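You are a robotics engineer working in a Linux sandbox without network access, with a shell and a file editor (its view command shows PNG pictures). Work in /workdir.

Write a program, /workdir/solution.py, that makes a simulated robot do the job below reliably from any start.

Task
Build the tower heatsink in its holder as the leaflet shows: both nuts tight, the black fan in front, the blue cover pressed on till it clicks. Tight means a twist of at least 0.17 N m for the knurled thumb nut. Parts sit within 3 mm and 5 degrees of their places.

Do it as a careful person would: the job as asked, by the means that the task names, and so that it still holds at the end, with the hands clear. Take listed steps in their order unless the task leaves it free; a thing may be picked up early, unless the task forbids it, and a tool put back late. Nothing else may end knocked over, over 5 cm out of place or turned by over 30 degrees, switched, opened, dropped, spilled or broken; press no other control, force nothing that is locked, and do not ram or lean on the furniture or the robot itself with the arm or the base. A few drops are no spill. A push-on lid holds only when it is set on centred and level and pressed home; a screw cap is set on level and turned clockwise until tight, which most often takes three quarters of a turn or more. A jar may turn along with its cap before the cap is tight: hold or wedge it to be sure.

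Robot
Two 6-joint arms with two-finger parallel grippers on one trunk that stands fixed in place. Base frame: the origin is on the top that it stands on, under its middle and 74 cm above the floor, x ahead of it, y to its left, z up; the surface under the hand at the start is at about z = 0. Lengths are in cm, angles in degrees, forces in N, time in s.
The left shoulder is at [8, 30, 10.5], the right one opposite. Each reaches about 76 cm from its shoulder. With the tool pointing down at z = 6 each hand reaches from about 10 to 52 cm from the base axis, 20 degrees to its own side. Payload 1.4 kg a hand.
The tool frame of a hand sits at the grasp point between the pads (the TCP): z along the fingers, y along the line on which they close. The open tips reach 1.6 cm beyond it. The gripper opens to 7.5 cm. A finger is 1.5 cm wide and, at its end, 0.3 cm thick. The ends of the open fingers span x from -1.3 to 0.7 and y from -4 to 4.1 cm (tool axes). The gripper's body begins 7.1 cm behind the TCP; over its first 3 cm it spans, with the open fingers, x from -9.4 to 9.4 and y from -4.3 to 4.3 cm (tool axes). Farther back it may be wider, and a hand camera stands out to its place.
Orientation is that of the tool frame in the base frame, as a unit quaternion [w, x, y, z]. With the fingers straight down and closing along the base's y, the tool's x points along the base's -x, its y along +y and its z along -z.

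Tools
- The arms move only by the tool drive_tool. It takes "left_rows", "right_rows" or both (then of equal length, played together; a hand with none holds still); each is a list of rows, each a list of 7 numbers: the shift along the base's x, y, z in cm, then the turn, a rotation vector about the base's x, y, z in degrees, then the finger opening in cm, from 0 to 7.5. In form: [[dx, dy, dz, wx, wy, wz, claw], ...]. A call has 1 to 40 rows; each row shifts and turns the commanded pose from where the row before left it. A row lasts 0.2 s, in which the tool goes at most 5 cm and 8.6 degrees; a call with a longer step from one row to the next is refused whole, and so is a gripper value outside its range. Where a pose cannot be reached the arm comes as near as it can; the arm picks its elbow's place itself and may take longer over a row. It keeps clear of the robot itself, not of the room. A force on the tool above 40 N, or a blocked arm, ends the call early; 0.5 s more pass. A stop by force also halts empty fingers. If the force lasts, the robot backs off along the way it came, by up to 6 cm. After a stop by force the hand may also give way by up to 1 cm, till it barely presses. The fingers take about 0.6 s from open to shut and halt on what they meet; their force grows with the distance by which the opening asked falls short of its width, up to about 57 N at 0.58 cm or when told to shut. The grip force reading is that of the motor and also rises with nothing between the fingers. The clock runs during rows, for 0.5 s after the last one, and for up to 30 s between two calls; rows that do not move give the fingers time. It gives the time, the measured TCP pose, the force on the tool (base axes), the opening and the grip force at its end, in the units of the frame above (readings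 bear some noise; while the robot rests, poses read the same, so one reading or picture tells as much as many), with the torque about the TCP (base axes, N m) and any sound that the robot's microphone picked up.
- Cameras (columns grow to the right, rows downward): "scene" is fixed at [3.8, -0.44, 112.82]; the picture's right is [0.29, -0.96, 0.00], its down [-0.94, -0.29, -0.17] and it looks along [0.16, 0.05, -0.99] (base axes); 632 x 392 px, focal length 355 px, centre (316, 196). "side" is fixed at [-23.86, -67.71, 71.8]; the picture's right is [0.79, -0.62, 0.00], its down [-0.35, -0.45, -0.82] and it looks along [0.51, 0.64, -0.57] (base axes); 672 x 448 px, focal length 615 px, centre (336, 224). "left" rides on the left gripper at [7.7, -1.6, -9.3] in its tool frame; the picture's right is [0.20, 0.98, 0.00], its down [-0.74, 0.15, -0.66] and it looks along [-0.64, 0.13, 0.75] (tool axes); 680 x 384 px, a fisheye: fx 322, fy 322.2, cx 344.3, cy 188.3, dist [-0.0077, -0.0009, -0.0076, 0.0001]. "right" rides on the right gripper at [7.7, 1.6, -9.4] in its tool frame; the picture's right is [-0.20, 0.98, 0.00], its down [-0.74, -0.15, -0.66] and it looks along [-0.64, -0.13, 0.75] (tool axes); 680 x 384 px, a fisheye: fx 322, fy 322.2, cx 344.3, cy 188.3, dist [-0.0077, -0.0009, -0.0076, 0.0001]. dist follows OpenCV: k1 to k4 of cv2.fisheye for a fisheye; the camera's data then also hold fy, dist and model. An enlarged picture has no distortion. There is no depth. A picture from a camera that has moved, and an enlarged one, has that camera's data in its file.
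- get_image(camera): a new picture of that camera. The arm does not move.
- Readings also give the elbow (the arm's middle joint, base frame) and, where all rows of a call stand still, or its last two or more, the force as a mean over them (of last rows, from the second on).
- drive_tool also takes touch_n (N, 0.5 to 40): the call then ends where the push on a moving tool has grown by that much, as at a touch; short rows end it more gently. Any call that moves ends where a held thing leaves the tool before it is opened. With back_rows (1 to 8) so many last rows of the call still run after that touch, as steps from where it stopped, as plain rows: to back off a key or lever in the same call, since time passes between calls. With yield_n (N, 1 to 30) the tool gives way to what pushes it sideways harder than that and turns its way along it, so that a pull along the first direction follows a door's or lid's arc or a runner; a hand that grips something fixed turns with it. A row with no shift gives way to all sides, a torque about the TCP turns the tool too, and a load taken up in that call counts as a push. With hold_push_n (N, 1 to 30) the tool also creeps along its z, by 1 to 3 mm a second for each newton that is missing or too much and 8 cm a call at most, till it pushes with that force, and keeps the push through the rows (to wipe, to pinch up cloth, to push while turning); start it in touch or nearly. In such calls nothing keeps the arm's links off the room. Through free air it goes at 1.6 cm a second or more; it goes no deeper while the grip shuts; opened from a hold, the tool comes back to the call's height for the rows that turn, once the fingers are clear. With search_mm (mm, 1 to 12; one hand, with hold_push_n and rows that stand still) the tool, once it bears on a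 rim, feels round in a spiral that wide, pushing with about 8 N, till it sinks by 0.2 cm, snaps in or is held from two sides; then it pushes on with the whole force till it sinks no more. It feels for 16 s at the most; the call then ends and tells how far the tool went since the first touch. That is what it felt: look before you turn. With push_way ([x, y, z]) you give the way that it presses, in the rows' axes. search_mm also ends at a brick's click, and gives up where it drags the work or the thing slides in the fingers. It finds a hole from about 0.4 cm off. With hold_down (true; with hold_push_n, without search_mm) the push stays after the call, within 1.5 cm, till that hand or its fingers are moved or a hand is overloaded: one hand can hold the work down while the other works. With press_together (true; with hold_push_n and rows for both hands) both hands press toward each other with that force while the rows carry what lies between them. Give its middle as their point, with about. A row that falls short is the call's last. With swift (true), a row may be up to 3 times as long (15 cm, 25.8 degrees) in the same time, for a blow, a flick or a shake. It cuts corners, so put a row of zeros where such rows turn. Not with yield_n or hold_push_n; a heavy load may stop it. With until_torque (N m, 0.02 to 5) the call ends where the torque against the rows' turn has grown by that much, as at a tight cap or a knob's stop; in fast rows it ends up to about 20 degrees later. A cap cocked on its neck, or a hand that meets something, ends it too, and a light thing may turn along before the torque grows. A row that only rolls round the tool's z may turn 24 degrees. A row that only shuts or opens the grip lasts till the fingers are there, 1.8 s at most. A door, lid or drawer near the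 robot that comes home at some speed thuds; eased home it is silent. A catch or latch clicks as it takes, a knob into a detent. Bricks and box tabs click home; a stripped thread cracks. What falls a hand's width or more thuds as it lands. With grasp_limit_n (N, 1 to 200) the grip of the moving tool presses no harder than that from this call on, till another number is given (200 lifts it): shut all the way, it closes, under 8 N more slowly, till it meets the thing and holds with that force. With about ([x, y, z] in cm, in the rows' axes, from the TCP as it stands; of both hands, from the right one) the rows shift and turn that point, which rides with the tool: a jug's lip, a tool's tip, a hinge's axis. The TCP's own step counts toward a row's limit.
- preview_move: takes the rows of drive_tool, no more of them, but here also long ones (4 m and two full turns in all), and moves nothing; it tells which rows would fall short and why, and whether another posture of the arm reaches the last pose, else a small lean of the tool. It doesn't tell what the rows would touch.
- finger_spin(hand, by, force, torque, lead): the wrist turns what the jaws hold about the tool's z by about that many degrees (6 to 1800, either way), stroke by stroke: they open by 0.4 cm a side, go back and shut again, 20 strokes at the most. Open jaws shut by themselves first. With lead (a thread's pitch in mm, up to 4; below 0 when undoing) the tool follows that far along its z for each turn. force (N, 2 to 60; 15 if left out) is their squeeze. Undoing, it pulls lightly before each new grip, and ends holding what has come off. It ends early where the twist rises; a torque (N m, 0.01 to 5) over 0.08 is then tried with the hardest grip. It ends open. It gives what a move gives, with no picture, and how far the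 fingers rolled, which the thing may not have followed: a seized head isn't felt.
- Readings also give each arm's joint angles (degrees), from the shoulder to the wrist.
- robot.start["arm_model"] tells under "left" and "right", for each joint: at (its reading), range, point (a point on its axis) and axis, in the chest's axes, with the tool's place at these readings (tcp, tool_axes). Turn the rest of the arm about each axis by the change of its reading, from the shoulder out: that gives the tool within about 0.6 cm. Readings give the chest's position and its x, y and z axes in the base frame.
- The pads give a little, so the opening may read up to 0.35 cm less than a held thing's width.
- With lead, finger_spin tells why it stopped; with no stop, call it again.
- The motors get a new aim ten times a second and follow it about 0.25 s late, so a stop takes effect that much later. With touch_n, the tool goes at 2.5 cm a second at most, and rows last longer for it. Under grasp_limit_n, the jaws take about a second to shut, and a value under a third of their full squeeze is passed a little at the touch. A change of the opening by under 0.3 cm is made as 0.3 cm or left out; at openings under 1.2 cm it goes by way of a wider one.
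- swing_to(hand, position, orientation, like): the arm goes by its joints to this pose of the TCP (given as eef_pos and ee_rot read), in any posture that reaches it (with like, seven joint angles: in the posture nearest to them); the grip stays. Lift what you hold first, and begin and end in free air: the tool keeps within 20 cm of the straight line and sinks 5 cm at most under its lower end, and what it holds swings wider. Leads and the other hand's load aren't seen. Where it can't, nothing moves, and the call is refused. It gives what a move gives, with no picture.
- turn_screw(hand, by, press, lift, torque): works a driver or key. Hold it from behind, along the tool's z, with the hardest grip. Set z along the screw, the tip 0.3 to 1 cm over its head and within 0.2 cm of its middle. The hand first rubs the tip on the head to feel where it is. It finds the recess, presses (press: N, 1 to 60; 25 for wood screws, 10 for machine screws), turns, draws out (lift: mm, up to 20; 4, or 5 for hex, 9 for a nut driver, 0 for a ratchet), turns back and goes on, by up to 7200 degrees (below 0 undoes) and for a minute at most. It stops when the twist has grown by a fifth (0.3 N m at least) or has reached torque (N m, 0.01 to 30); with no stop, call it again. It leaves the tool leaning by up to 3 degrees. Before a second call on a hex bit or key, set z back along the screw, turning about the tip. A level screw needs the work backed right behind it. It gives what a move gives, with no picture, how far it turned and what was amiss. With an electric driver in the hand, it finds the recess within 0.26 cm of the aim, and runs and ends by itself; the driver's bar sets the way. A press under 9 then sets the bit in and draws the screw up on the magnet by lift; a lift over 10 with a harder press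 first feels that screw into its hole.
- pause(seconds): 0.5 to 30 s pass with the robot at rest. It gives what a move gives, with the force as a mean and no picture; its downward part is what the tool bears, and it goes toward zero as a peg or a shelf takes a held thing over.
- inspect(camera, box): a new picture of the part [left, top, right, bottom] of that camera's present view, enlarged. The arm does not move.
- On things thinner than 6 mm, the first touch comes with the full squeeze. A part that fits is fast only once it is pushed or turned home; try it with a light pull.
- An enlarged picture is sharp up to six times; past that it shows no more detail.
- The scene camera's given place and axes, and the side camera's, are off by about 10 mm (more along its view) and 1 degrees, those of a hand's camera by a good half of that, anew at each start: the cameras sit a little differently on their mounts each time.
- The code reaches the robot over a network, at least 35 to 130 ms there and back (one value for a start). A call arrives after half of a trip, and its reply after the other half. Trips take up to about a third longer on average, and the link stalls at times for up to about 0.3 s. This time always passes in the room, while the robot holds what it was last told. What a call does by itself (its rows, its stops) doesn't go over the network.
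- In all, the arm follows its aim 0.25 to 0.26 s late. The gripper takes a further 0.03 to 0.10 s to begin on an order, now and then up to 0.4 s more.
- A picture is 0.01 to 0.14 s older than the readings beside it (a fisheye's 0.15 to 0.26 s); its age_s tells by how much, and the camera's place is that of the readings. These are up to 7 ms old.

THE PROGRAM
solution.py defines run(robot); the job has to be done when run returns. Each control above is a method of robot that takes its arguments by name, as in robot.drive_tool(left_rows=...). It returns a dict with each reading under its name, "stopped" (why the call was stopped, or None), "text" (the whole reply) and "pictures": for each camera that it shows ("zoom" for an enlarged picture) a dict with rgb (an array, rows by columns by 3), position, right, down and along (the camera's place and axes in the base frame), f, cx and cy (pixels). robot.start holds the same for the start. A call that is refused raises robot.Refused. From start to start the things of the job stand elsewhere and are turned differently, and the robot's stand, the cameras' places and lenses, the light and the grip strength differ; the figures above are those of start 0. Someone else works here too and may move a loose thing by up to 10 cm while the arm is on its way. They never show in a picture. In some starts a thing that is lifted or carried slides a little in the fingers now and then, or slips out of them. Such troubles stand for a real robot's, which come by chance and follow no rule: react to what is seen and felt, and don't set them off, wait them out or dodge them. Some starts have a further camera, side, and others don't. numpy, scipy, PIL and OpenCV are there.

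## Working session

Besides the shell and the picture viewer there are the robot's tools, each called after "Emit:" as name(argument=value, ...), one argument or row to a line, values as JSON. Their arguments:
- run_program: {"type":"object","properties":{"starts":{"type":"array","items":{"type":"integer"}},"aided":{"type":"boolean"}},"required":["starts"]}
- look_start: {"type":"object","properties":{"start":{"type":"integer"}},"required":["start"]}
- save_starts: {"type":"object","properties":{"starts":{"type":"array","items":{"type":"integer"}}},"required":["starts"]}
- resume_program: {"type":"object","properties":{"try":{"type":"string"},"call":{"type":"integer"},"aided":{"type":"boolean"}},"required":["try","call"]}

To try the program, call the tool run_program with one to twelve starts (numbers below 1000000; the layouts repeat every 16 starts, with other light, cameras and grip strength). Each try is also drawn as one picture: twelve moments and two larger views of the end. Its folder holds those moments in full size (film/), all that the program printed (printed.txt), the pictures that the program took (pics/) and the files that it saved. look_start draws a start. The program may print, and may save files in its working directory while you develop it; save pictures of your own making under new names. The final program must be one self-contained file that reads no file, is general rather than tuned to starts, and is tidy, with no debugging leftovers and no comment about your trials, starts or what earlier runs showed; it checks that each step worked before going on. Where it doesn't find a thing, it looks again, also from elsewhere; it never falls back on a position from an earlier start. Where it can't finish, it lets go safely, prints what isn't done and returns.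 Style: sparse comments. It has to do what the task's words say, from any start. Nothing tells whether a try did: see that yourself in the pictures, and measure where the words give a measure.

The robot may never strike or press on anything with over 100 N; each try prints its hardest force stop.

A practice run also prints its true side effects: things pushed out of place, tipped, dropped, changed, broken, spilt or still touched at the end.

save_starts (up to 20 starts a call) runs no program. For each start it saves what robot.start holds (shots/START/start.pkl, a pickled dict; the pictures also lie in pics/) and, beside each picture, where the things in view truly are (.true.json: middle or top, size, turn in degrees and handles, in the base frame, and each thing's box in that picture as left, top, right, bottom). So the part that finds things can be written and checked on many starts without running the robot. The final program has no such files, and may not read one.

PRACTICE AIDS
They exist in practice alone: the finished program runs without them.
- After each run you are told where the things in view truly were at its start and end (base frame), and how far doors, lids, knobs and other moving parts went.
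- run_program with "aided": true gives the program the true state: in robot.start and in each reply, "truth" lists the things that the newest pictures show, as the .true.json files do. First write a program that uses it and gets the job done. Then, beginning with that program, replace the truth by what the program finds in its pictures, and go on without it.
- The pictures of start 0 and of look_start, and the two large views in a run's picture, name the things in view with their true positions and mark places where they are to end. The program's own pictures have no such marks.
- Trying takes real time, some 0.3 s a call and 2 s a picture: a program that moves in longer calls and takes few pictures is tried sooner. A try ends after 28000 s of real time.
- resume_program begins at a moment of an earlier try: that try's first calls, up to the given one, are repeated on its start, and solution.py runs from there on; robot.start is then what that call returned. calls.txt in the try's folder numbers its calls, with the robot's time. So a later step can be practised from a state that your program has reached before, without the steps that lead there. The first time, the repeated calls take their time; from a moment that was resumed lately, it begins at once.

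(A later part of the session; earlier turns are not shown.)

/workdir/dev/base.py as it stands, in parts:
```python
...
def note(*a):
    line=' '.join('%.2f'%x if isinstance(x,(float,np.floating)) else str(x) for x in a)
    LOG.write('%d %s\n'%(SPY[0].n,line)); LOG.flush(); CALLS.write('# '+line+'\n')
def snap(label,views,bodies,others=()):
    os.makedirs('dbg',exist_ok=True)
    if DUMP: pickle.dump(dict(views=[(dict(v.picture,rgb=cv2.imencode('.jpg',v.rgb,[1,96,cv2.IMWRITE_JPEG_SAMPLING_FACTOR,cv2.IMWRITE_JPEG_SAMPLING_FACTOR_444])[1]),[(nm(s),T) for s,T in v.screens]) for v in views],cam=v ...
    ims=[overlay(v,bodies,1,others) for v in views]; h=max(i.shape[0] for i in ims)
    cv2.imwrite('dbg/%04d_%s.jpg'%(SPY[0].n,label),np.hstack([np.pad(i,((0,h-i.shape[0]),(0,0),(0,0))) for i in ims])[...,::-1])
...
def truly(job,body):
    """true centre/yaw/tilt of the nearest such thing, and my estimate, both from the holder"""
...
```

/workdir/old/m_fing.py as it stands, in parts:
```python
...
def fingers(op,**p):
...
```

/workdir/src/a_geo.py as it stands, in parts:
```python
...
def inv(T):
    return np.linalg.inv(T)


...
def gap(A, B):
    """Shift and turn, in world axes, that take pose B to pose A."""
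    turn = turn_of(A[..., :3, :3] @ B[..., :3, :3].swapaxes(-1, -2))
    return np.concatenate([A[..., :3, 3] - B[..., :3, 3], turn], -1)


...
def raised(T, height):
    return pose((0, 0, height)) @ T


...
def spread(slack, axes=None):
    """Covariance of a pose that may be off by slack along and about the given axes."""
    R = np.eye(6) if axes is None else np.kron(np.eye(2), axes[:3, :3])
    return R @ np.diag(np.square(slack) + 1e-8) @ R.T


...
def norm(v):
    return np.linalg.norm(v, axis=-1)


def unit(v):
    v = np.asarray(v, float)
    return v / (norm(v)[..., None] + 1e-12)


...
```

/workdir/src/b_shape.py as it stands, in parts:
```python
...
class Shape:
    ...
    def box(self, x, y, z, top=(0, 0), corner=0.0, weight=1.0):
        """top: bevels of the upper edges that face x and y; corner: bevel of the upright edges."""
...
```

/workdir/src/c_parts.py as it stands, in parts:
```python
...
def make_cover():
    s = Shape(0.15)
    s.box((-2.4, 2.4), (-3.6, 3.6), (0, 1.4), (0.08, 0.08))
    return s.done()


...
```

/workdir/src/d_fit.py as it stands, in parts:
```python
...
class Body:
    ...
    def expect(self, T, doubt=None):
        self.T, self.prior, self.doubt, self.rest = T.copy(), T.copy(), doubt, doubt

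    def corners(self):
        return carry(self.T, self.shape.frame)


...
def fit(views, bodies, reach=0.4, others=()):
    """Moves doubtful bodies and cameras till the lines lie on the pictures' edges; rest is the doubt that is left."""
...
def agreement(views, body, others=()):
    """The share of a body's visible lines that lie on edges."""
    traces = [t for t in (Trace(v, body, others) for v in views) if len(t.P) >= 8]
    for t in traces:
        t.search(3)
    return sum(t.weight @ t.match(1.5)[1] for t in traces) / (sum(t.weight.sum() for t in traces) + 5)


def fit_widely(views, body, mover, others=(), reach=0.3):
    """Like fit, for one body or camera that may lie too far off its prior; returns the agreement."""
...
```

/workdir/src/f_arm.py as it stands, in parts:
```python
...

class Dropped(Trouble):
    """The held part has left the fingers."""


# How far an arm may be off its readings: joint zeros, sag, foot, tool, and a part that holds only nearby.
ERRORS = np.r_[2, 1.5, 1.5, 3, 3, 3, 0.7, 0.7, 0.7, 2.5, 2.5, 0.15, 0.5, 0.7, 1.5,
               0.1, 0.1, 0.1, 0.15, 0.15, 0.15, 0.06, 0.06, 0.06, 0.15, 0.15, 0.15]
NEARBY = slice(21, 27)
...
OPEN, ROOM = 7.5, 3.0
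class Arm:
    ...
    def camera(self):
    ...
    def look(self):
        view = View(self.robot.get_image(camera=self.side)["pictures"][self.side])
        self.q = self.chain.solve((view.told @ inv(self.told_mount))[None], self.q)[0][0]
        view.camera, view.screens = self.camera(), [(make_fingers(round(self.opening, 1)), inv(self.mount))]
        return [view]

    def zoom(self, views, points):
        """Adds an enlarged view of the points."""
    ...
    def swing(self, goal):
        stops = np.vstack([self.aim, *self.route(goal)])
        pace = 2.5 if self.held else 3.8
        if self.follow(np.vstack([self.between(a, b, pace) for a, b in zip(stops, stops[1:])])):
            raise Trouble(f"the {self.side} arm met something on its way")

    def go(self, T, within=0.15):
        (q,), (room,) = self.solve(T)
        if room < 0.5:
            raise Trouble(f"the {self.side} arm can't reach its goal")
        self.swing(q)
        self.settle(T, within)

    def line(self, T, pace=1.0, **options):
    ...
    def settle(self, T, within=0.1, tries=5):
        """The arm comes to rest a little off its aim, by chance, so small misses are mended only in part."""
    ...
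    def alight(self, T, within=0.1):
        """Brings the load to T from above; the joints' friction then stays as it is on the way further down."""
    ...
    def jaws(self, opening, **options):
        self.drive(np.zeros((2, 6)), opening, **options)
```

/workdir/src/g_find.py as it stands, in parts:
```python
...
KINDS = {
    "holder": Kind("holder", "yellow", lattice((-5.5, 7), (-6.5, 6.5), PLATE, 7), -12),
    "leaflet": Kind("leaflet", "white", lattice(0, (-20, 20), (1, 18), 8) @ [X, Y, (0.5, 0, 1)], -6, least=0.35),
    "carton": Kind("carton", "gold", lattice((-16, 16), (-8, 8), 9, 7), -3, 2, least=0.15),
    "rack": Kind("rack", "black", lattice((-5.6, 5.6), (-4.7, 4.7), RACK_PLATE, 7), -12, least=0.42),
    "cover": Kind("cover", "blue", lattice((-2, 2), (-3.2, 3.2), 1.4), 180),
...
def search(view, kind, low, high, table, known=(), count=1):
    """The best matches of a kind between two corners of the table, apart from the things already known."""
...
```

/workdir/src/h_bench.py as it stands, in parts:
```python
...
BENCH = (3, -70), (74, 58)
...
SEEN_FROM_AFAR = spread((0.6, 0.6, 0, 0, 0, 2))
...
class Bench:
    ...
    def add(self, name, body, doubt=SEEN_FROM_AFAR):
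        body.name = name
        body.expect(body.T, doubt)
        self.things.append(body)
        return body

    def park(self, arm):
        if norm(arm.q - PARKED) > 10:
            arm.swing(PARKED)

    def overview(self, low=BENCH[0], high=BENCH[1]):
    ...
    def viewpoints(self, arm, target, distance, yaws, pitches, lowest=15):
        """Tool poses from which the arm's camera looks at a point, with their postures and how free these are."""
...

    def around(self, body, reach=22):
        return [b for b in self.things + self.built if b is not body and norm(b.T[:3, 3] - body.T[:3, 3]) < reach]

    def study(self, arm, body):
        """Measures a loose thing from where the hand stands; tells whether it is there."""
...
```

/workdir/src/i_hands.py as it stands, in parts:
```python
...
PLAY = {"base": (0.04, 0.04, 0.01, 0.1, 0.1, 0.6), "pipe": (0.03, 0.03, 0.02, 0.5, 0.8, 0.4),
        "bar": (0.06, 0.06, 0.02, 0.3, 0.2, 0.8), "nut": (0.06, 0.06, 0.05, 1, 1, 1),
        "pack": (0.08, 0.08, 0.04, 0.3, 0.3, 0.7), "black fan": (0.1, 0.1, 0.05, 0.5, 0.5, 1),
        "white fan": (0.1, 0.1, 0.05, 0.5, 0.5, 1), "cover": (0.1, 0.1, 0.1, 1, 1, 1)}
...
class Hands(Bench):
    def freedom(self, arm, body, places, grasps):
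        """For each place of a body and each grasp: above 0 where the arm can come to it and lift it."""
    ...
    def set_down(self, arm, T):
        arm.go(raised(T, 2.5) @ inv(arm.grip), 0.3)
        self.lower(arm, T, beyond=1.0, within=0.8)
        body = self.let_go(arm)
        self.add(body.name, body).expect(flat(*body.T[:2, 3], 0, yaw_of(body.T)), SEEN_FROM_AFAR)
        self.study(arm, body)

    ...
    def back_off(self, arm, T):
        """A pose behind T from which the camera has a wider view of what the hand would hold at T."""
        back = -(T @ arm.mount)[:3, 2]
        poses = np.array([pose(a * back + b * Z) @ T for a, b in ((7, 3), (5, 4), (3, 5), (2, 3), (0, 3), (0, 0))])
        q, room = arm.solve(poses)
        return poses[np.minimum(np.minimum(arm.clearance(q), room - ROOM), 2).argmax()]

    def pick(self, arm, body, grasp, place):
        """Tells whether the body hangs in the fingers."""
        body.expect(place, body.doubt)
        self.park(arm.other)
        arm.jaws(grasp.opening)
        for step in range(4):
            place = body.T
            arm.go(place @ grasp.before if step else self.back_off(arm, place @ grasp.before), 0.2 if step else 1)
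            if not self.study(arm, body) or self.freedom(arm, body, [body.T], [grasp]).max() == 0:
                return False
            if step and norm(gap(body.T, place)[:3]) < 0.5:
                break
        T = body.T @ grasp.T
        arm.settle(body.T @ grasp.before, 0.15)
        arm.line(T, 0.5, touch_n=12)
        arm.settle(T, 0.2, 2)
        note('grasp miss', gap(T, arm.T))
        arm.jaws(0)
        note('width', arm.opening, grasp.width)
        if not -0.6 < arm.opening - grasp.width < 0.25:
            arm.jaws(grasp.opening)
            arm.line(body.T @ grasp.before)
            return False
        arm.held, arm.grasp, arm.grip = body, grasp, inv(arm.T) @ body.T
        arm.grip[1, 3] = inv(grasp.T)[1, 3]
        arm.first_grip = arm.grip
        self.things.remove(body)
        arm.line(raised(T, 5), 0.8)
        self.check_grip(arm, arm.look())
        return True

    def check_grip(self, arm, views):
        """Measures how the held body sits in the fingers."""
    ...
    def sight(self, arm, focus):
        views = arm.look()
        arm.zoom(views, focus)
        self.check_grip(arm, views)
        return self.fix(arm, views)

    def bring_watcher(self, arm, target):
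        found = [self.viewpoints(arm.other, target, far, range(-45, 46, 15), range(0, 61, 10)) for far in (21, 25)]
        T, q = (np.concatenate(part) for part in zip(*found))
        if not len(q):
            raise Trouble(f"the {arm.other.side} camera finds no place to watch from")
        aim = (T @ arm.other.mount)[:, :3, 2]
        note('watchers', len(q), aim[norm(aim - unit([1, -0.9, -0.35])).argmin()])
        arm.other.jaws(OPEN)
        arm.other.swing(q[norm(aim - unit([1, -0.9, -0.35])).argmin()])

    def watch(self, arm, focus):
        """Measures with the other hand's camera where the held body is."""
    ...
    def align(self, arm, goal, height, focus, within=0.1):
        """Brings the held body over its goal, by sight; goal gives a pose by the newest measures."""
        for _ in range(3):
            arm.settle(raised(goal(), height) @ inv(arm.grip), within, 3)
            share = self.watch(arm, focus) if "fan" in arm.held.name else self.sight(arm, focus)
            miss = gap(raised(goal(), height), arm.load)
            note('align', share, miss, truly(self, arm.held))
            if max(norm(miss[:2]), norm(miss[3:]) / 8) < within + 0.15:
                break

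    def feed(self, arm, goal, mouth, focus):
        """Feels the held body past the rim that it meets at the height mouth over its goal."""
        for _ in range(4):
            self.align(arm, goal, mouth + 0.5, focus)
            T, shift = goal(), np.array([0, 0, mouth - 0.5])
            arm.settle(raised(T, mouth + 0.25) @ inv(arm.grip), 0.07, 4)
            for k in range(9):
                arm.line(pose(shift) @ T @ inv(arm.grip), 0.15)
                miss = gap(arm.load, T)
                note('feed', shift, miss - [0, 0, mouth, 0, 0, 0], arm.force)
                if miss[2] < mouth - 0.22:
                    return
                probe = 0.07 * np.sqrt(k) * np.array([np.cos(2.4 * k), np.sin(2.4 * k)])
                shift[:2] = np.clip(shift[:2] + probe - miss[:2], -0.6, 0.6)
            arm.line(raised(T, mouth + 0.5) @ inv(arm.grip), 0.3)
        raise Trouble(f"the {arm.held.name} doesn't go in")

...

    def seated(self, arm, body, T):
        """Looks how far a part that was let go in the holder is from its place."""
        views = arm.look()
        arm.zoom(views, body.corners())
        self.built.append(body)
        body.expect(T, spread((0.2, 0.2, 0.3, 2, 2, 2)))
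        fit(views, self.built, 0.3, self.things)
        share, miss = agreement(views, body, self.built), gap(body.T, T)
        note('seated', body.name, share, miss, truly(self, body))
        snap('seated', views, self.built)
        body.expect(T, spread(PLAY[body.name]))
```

View /workdir/start0/pics/000_scene.png

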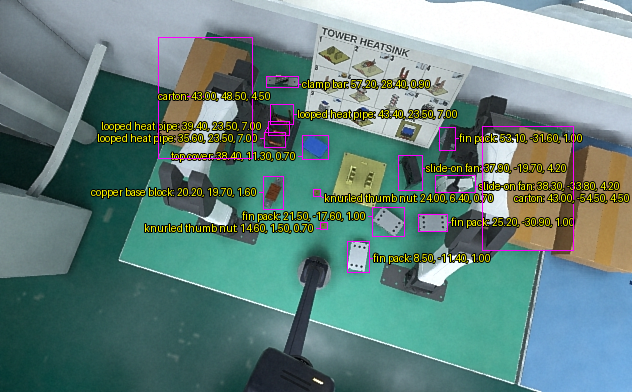

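View /workdir/start0/pics/000_side.png

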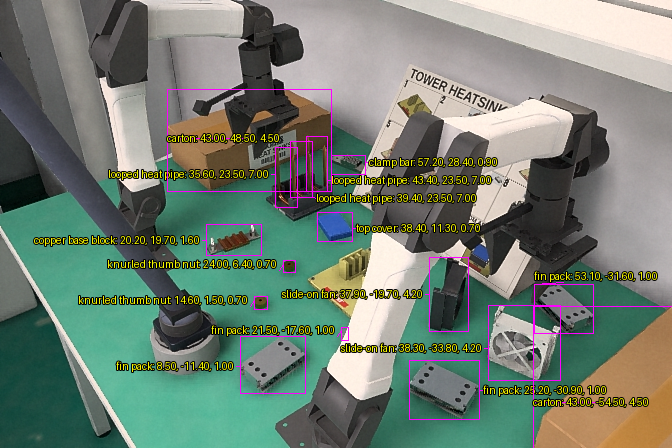

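```bash
cd /workdir; cp -r src old/src_0830 2>/dev/null; cat > /tmp/ed.py <<'EOF'
import re
def sub(path, old, new, count=1):
    s=open(path).read()
    assert old in s, (path, old[:60])
    open(path,'w').write(s.replace(old,new,count))
EOF
cp /tmp/ed.py ed.py
python3 - <<'EOF'
exec(open('/workdir/ed.py').read())
sub('src/c_parts.py','''    s.box((-2.4, 2.4), (-3.6, 3.6), (0, 1.4), (0.08, 0.08))
''','''    s.box((-2.4, 2.4), (-3.59, 3.59), (0, 1.08), corner=0.22)
    s.box((-2.3, 2.3), (-3.5, 3.5), (1.08, 1.165), weight=0)
    s.box((-2.39, 2.39), (-3.59, 3.59), (1.165, 1.4), (0.05, 0.05), corner=0.15)
''')
sub('src/h_bench.py','''    def around(self, body, reach=22):''','''    def find(self, name):
        """Looks for one more thing of a kind: from above, then all over the bench with the hands' cameras."""
        kind, known = KINDS[name], self.things + self.built
        for arm in self.arms:
            self.park(arm)
        found = search(self.overview(), kind, *BENCH, self.table, known)
        for arm, rows in ((self.left, (5, 25)), (self.right, (-15, -35))):
            for point in [np.array([x, y, 0]) for y in rows for x in (14, 32, 50)]:
                if found:
                    break
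                q = self.viewpoints(arm, point, 30, range(-45, 46, 15), range(-20, 21, 10))[1]
                if len(q):
                    self.park(arm.other)
                    arm.swing(q[norm(q - q.mean(0)).argmin()])
                    found = search(arm.look()[0], kind, point[:2] - 15, point[:2] + 15, self.table, known)
        note('find', name, *[(b.score, b.T[:2, 3]) for b in found])
        if not found:
            raise Lost(f"the {name} is nowhere to be seen")
        return found[0]

    def find_again(self, body):
        self.things.remove(body)
        T = self.find(body.name).T
        self.add(body.name, body).expect(T, SEEN_FROM_AFAR)

    def around(self, body, reach=22):''')
sub('src/f_arm.py','''class Dropped(Trouble):
    """The held part has left the fingers."""
''','''class Dropped(Trouble):
    """The held part has left the fingers."""


class Lost(Exception):
    """There is no use in trying again."""
''')
sub('src/i_hands.py','''            if not self.study(arm, body) or self.freedom(arm, body, [body.T], [grasp]).max() == 0:
                return False
''','''            if not self.study(arm, body):
                if step:
                    arm.go(self.back_off(arm, place @ grasp.before), 1)
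                if not (step and self.study(arm, body)):
                    self.find_again(body)
                return False
            if self.freedom(arm, body, [body.T], [grasp]).max() == 0:
                return False
''')
sub('src/i_hands.py','''        T = body.T @ grasp.T
        arm.settle(body.T @ grasp.before, 0.15)
''','''        if not self.take(arm, body, grasp):
            return False
        self.things.remove(body)
        body.home = body.T
        arm.line(raised(body.T @ grasp.T, 5), 0.8)
        self.check_grip(arm, arm.look())
        if body.name != "pipe" and norm(gap(arm.grip, inv(grasp.T))[:3]) > 0.6:
            self.set_down(arm, body.home)
        return arm.held is body

    def take(self, arm, body, grasp):
        T = body.T @ grasp.T
        arm.settle(body.T @ grasp.before, 0.15)
''')
sub('src/i_hands.py','''        arm.first_grip = arm.grip
        self.things.remove(body)
        arm.line(raised(T, 5), 0.8)
        self.check_grip(arm, arm.look())
        return True
''','''        arm.first_grip = arm.grip
        return True
''')
sub('src/i_hands.py','''        aim = (T @ arm.other.mount)[:, :3, 2]
        note('watchers', len(q), aim[norm(aim - unit([1, -0.9, -0.35])).argmin()])
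        arm.other.jaws(OPEN)
        arm.other.swing(q[norm(aim - unit([1, -0.9, -0.35])).argmin()])
''','''        aim = (T @ arm.other.mount)[:, :3, 2]
        best = norm(aim - unit([0.6, -1, -0.35])).argmin()
        note('watchers', len(q), aim[best])
        arm.other.jaws(OPEN)
        arm.other.swing(q[best])
''')
sub('src/i_hands.py','''            share = self.watch(arm, focus) if "fan" in arm.held.name else self.sight(arm, focus)
''','''            share = self.sight(arm, focus)
''')
sub('src/i_hands.py','''            arm.settle(raised(T, mouth + 0.25) @ inv(arm.grip), 0.07, 4)
''','''            arm.alight(raised(T, mouth + 0.2), 0.08)
''')
s=open('src/i_hands.py').read()
i=s.index('    def seated(')
s=s[:i]+'''    def seated(self, arm, body, T):
        """Looks whether a part that was let go in the holder is in its place; else it is left as it was seen."""
        views = arm.look()
        body.expect(T, spread((0.2, 0.2, 0.3, 2, 2, 2)))
        arm.zoom(views, body.corners())
        fit(views, [*self.built, body], 0.3, self.things)
        share, miss = agreement(views, body, self.built), gap(body.T, T)
        note('seated', body.name, share, miss, truly(self, body))
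        snap('seated', views, [*self.built, body])
        if share > 0.3 and norm(miss[:2]) < 0.33 and abs(miss[2]) < 0.25 and norm(miss[3:]) < 5:
            body.expect(T, spread(PLAY[body.name]))
            return True
        doubt, views[0].camera.doubt = views[0].camera.doubt, None
        body.expect(raised(T, 0.5), spread((0.4, 0.4, 0.8, 4, 4, 4)))
        body.score = fit_widely(views, body, body, self.built)
        note('unseated', body.name, body.score, gap(body.T, T), truly(self, body))
        snap('unseated', views, [*self.built, body])
        return False
'''
s=s.replace("doubt, views[0].camera.doubt = views[0].camera.doubt, None\n        body.expect(raised(T, 0.5)","views[0].camera.doubt = None\n        body.expect(raised(T, 0.5)")
open('src/i_hands.py','w').write(s)
EOF
grep -n "035" -r runs/035_start3/moves.txt | head -3; cut -c1-220 runs/035_start3/moves.txt | tail -40; cut -c1-200 runs/034_start3/log.txt | tail -70
```

```text
541 drive t1292 r n3 d[-0.04 -0.05  0.05 -0.5   0.01 -0.06] c0.00  -> p[ 37.24 -10.54  16.4 ] F[-0.81 -0.21 -0.94] M[ 0.04  0.02 -0.01] o0.00 g41  
542 drive t1294 r n3 d[-0.01 -0.04  0.03 -0.45 -0.02 -0.09] c0.00  -> p[ 37.2  -10.64  16.52] F[-1.88 -1.28 -0.72] M[ 0.01 -0.01  0.01] o0.00 g41  
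543 drive t1295 r n4 d[ 0.   0.  -0.3  0.  -0.  -0. ] c0.00  -> p[ 37.13 -10.6   16.25] F[0.42 0.33 0.88] M[0.02 0.01 0.  ] o0.00 g41  
# press -0.30 [-0.08  0.05  0.38  0.23  0.13  0.07] [0.42 0.33 0.88] [0.02 0.01 0.  ] ['stopped', 'text', 't', 'truth', 'pictures'] 823
# p [([37.0, -10.5, 13.7], [13.0, 14.4])]
546 drive t1297 r n5 d[ 0.   0.  -0.3  0.  -0.  -0. ] c0.00  -> p[ 37.09 -10.63  16.13] F[1.23 0.97 6.58] M[-0.01  0.   -0.01] o0.00 g40  
# press 0.00 [-0.12  0.01  0.26  0.31 -0.12  0.14] [1.23 0.97 6.58] [-0.01  0.   -0.01] ['stopped', 'text', 't', 'truth', 'pictures'] 833
# p [([37.0, -10.5, 13.7], [12.9, 14.4])]
549 drive t1299 r n5 d[ 0.   0.  -0.3  0.  -0.  -0. ] c0.00  -> p[ 37.11 -10.65  16.05] F[ 1.05  0.82 11.57] M[-0.05  0.06  0.  ] o0.00 g41  
# press 0.30 [-0.1  -0.01  0.18  0.39 -0.52  0.03] [ 1.05  0.82 11.57] [-0.05  0.06  0.  ] ['stopped', 'text', 't', 'truth', 'pictures'] 833
# p [([37.0, -10.5, 13.6], [12.9, 14.4])]
552 drive t1301 r n5 d[ 0.   0.  -0.3  0.  -0.  -0. ] c0.00  -> p[ 37.13 -10.65  15.9 ] F[ 0.52  1.04 14.33] M[-0.04  0.02  0.01] o0.00 g41  
# press 0.60 [-0.08 -0.01  0.03  0.47 -0.6   0.02] [ 0.52  1.04 14.33] [-0.04  0.02  0.01] ['stopped', 'text', 't', 'heard', 'truth', 'pictures'] 855
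# p [([37.0, -10.5, 13.5], [12.8, 14.2])]
555 drive t1303 r n5 d[ 0.   0.  -0.3  0.  -0.  -0. ] c0.00  -> p[ 37.13 -10.74  15.79] F[-0.78  0.71 21.66] M[-0.06  0.04  0.03] o0.00 g41  
# press 0.90 [-0.08 -0.1  -0.08  0.54 -1.   -0.  ] [-0.78  0.71 21.66] [-0.06  0.04  0.03] ['stopped', 'text', 't', 'truth', 'pictures'] 847
# p [([37.0, -10.5, 13.5], [12.8, 14.2])]
558 drive t1304 r n5 d[ 0.   0.  -0.3  0.  -0.  -0. ] c0.00  -> p[ 37.1  -10.76  15.71] F[-0.96  0.32 22.86] M[-0.05  0.04 -0.01] o0.00 g40  
# press 1.20 [-0.12 -0.12 -0.16  0.62 -1.09 -0.01] [-0.96  0.32 22.86] [-0.05  0.04 -0.01] ['stopped', 'text', 't', 'truth', 'pictures'] 845
# p [([37.0, -10.5, 13.5], [12.8, 14.2])]
561 drive t1306 r n5 d[ 0.   0.  -0.3  0.  -0.  -0. ] c0.00  -> p[ 37.05 -10.73  15.49] F[-1.01 -0.02 25.53] M[-0.02  0.04 -0.01] o0.00 g41  
# press 1.50 [-0.17 -0.09 -0.39  0.37 -1.32 -0.03] [-1.01 -0.02 25.53] [-0.02  0.04 -0.01] ['stopped', 'text', 't', 'truth', 'pictures'] 846
# p [([37.0, -10.5, 13.5], [12.8, 14.2])]
564 drive t1308 r n5 d[ 0.   0.  -0.3  0.  -0.  -0. ] c0.00  -> p[ 37.06 -10.76  15.29] F[-1.38  0.12 26.55] M[-0.06  0.05  0.  ] o0.00 g41  
# press 1.80 [-0.16 -0.13 -0.59  0.37 -1.48 -0.04] [-1.38  0.12 26.55] [-0.06  0.05  0.  ] ['stopped', 'text', 't', 'truth', 'pictures'] 840
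# p [([37.0, -10.5, 13.5], [12.8, 14.2])]
567 drive t1310 r n5 d[ 0.   0.  -0.3  0.  -0.  -0. ] c0.00  -> p[ 37.07 -10.78  15.2 ] F[-2.03  0.48 30.29] M[-0.05  0.07  0.  ] o0.00 g41  
# press 2.10 [-0.15 -0.15 -0.68  0.53 -1.64 -0.13] [-2.03  0.48 30.29] [-0.05  0.07  0.  ] ['stopped', 'text', 't', 'truth', 'pictures'] 840
# p [([37.0, -10.5, 13.5], [12.8, 14.2])]
570 drive t1312 r n5 d[ 0.   0.  -0.3  0.  -0.  -0. ] c0.00  -> p[ 37.06 -10.77  15.13] F[-2.51  0.67 37.18] M[-0.04  0.05 -0.01] o0.00 g40  
# press 2.40 [-0.16 -0.14 -0.75  0.69 -1.81 -0.06] [-2.51  0.67 37.18] [-0.04  0.05 -0.01] ['stopped', 'text', 't', 'truth', 'pictures'] 845
# p [([37.0, -10.5, 13.5], [12.8, 14.2])]
573 drive t1314 r n5 d[ 0.   0.  -0.3  0.  -0.  -0. ] c0.00  -> p[ 36.94 -10.78  15.85] F[-2.2  0.9 16.1] M[-0.02  0.03  0.02] o0.06 g4 stopped in row 3 (right hand): the force on the tool passed its limit at 42 N (the r
# press 2.70 [-0.28 -0.14 -0.03  1.08 -2.85 -0.21] [-2.2  0.9 16.1] [-0.02  0.03  0.02] ['stopped', 'text', 't', 'stops so far', 'stopped in row 3 (right hand)', 'truth', 'pictures'] 968
# p [([37.0, -10.5, 13.5], [12.8, 14.2])]
576 drive t1317 r n22 d[ 0.27  0.17 -2.98 -1.16  2.84  0.24] c0.00  -> p[ 36.89 -10.76  15.86] F[-1.5  0.1 13.9] M[0.   0.05 0.02] o0.02 g1 stopped in row 14 (right hand): the force on the tool passed its limit at 42 N (
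# press 3.00 [-0.33 -0.12 -0.02  1.24 -3.   -0.3 ] [-1.5  0.1 13.9] [0.   0.05 0.02] ['stopped', 'text', 't', 'stops so far', 'stopped in row 14 (right hand)', 'truth', 'pictures'] 968
# p [([37.0, -10.5, 13.5], [12.8, 14.2])]
579 drive t1320 r n9 d[ 0.31  0.1   2.01 -1.33  3.    0.33] c0.00  -> p[ 37.26 -10.73  17.13] F[-0.61 -0.42 -0.28] M[-0.04 -0.01  0.02] o0.00 g0  
# end [([37.0, -10.5, 13.5], [12.8, 14.2])]
545 grip white fan 0.35 [ 0.04 -0.02 -0.1  -0.16 -0.29 -0.15] 0.64 [ 0.04  0.05 -0.27 -0.73  0.51 -0.27]
545 SLID
549 lower False [-0.04 -0.14 -0.05 -0.24 -0.12 -0.09] [ 1.73  0.82 -0.08]
551 fix left 0.10 0.47 [ 0.01  0.01 -0.05 -0.02 -0.13  0.05]
551 watch 0.41 [ 0.15 -0.06 -0.11 -0.71  0.12 -0.66] [0.05 0.04 0.03 0.17 0.28 0.19]
551 TRUE [ 3.3  0.  11.6] yaw 90.0 tilt 1 | mine [ 3.43 -0.1  11.49] 89.7 0.9
555 seated white fan 0.45 [ 0.02 -0.12 -0.23  0.14  2.08 -0.16] TRUE [3.4 0.  8.9] yaw 90.0 tilt 2 | mine [ 3.52 -0.13  8.72] 89.8 2.1
555 CHECKPOINT done_white t=1308 real=253
559 study black fan 1.60 0.68 [-0.15 -0.23 -0.   -0.   -0.   -0.83] 0.68 [-0.15 -0.22 -0.   -0.   -0.   -0.83]
561 study black fan 1.60 0.56 [-0.12  0.08 -0.   -0.    0.    0.33]
563 grasp miss [ 0.1  -0.03 -0.12  0.06  0.43  0.16]
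564 width 2.43 2.51
566 grip black fan 0.49 [-0.1   0.03  0.01  0.1  -0.01  0.12] 0.50 [-0.11  0.01  0.02  0.36 -0.04  0.47]
567 watchers 24 [ 0.65 -0.69 -0.33]
572 fix left 0.13 0.43 [-0.    0.01 -0.05  0.02 -0.15  0.12]
572 watch 0.50 [ 0.11 -0.28 -0.34  0.24 -0.52 -0.05] [0.04 0.04 0.03 0.17 0.19 0.18]
575 hook [-0.15  0.13 -0.12 -4.09 -0.09  0.02] [0.39 0.19 0.01] [ 0.04  0.02 -0.01]
576 hook [-0.1  -0.17 -0.16 -3.74 -0.14  0.08] [1.66 1.89 0.75] [ 0.06  0.04 -0.02]
577 hook [-0.04 -0.1  -0.35 -2.4  -0.37 -0.08] [-0.25  0.36  8.72] [-0.41 -0.05 -0.05]
580 fix left 0.11 0.44 [-0.01 -0.   -0.03  0.01 -0.09  0.04]
580 watch 0.49 [ 0.04 -0.06 -0.02  0.03  0.03 -0.08] [0.04 0.04 0.03 0.16 0.18 0.18]
585 hook [-0.24  0.21 -0.1  -4.25  0.12 -0.21] [1.3  0.63 0.36] [0.05 0.05 0.02]
586 hook [-0.13 -0.17 -0.15 -3.9  -0.02 -0.36] [0.71 1.17 0.95] [0.06 0.03 0.01]
587 hook [-0.06 -0.09 -0.39 -2.65 -0.38  0.03] [0.17 0.23 7.17] [-0.33 -0.02 -0.08]
590 fix left 0.10 0.44 [-0.02 -0.02 -0.02  0.02 -0.07 -0.  ]
590 watch 0.50 [ 0.03  0.05  0.02 -0.08 -0.12  0.05] [0.03 0.04 0.03 0.16 0.18 0.18]
595 hook [-0.07  0.16 -0.08 -4.21  0.18 -0.02] [1.5 0.4 0.5] [0.01 0.03 0.  ]
596 hook [ 0.01 -0.1  -0.14 -3.7  -0.02 -0.01] [1.64 1.21 0.42] [0.04 0.03 0.  ]
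597 hook [ 0.09 -0.04 -0.34 -2.29 -0.46 -0.26] [-0.14  0.11  7.38] [-0.4   0.01 -0.05]
600 fix left 0.09 0.44 [-0.02 -0.01 -0.02 -0.01 -0.05  0.01]
600 watch 0.49 [-0.01  0.01 -0.03  0.05  0.02 -0.01] [0.03 0.03 0.03 0.16 0.18 0.18]
605 hook [-0.17  0.25 -0.21 -3.83  0.02 -0.  ] [1.33 0.12 0.09] [0.02 0.01 0.01]
606 hook [ 0.1  -0.14 -0.14 -3.81 -0.23 -0.29] [0.95 0.92 0.21] [0.02 0.01 0.  ]
607 hook [ 0.13 -0.32 -0.75 -3.7  -0.35 -0.25] [0.68 0.85 0.35] [-0.03 -0.05 -0.02]
609 lower False [ 0.04 -0.13 -0.03 -0.67 -0.12 -0.31] [1.39 0.41 0.37]
611 fix left 0.09 0.47 [-0.01  0.    0.01 -0.05  0.03 -0.01]
611 watch 0.49 [ 0.03  0.01 -0.02 -0.19 -0.01  0.14] [0.03 0.03 0.03 0.15 0.17 0.17]
611 TRUE [-3.3  0.  11.7] yaw -90.0 tilt 1 | mine [-3.23 -0.12 11.6 ] 89.9 0.9
615 seated black fan 0.52 [ 0.2  -0.13 -0.18  0.   -0.71  0.  ] TRUE [-3.3  0.   8.9] yaw -90.0 tilt 1 | mine [-3.19 -0.12  8.77] -90.0 0.7
615 CHECKPOINT done_black t=1418 real=458
615 relay cover left 0.96 [21.5  0. ] 120.00
619 study cover 1.60 0.83 [ 0.06 -0.21 -0.   -0.   -0.    0.04]
622 study cover 1.60 0.80 [ 0.02  0.    0.    0.   -0.   -0.09]
625 grasp miss [-0.07  0.09 -0.04 -0.07 -0.13 -0.28]
626 width 4.74 4.80
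628 grip cover 0.69 [ 0.1   0.02  0.05  0.12  0.01 -0.15] 0.75 [ 0.06  0.05  0.1   0.45 -1.27  0.13]
631 the cover slipped out of the fingers
633 study cover 1.60 0.73 [ 0.47 -1.52 -0.   -0.   -0.   -0.17]
637 study cover 1.60 0.87 [-0.21  0.04 -0.    0.   -0.   -0.34]
639 study cover 1.60 0.82 [-0.06 -0.06 -0.    0.    0.    0.18]
641 grasp miss [-0.16  0.05 -0.14  0.34  0.28  0.33]
642 width 4.72 4.80
644 grip cover 0.62 [-0.02  0.    0.02 -0.16 -0.08 -0.07] 0.63 [-0.02  0.01  0.02 -0.43 -0.13 -0.12]
649 grip cover 0.64 [-0.02  0.02  0.02 -0.35 -0.13 -0.08] 0.64 [-0.02  0.03  0.02 -0.49 -0.12 -0.06]
649 fix right 0.15 0.00 [ 0.03 -0.05  0.05  0.05  0.02 -0.02]
649 align 0.00 [-0.15  0.    0.14  0.4   0.19 -0.26] TRUE [ 0.2 -0.1 14.9] yaw 90.0 tilt 1 | mine [ 0.15  0.   14.86] -89.7 0.4
654 feed [0.  0.  0.5] [-0.01  0.01 -0.48  0.1  -0.15 -0.21] [0.87 0.4  0.38]
654 CHECKPOINT on_cover t=1533 real=602
655 press -0.20 [-0.05  0.03  0.16  0.12 -0.01 -0.09] [1.58 0.59 0.78] [-0.02  0.   -0.03] []
656 press 0.10 [-0.05  0.08  0.09  0.37 -0.27 -0.07] [ 1.32 -0.43  4.46] [ 0.01  0.12 -0.02] []
657 press 0.40 [-0.05  0.11  0.02  0.53 -0.23 -0.22] [ 0.75 -0.95  8.28] [-0.03  0.1   0.03] []
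658 press 0.70 [-0.09  0.16 -0.03  1.01 -0.41 -0.17] [ 0.39 -1.92 11.48] [-0.08  0.15  0.01] []
659 press 1.00 [-0.13  0.19 -0.17  1.27 -0.52 -0.11] [ 1.02 -3.16 17.14] [-0.19  0.52  0.12] []
660 press 1.30 [-0.11  0.2  -0.24  1.55 -0.6  -0.13] [-0.27 -3.96 21.14] [-0.25  0.47  0.13] []
661 press 1.60 [-0.19  0.22 -0.38  1.72 -0.59 -0.2 ] [ 0.74 -6.11 24.88] [-0.24  0.74  0.27] []
662 press 1.90 [-0.24  0.22 -0.61  1.96 -0.51 -0.18] [ 1.01 -5.54 24.75] [-0.21  0.87  0.4 ] []
663 press 2.20 [-0.25  0.25 -0.85  2.22 -0.42 -0.23] [ 0.97 -7.03 28.13] [-0.23  1.03  0.47] []
664 press 2.50 [-0.26  0.35 -0.92  2.55 -0.6  -0.19] [ 0.16 -9.39 34.06] [-0.26  0.96  0.51] []
665 press 2.80 [-0.13  0.45 -0.18  3.45 -1.69 -0.2 ] [  0.12 -10.42  39.25] [-0.09  0.41  0.29] []
670 seated cover 0.71 [ 0.02  0.22  0.    0.32 -0.01  0.11] TRUE [ 0.   0.  13.5] yaw 90.0 tilt 0 | mine [ 0.01  0.22 13.5 ] -89.9 0.3
```

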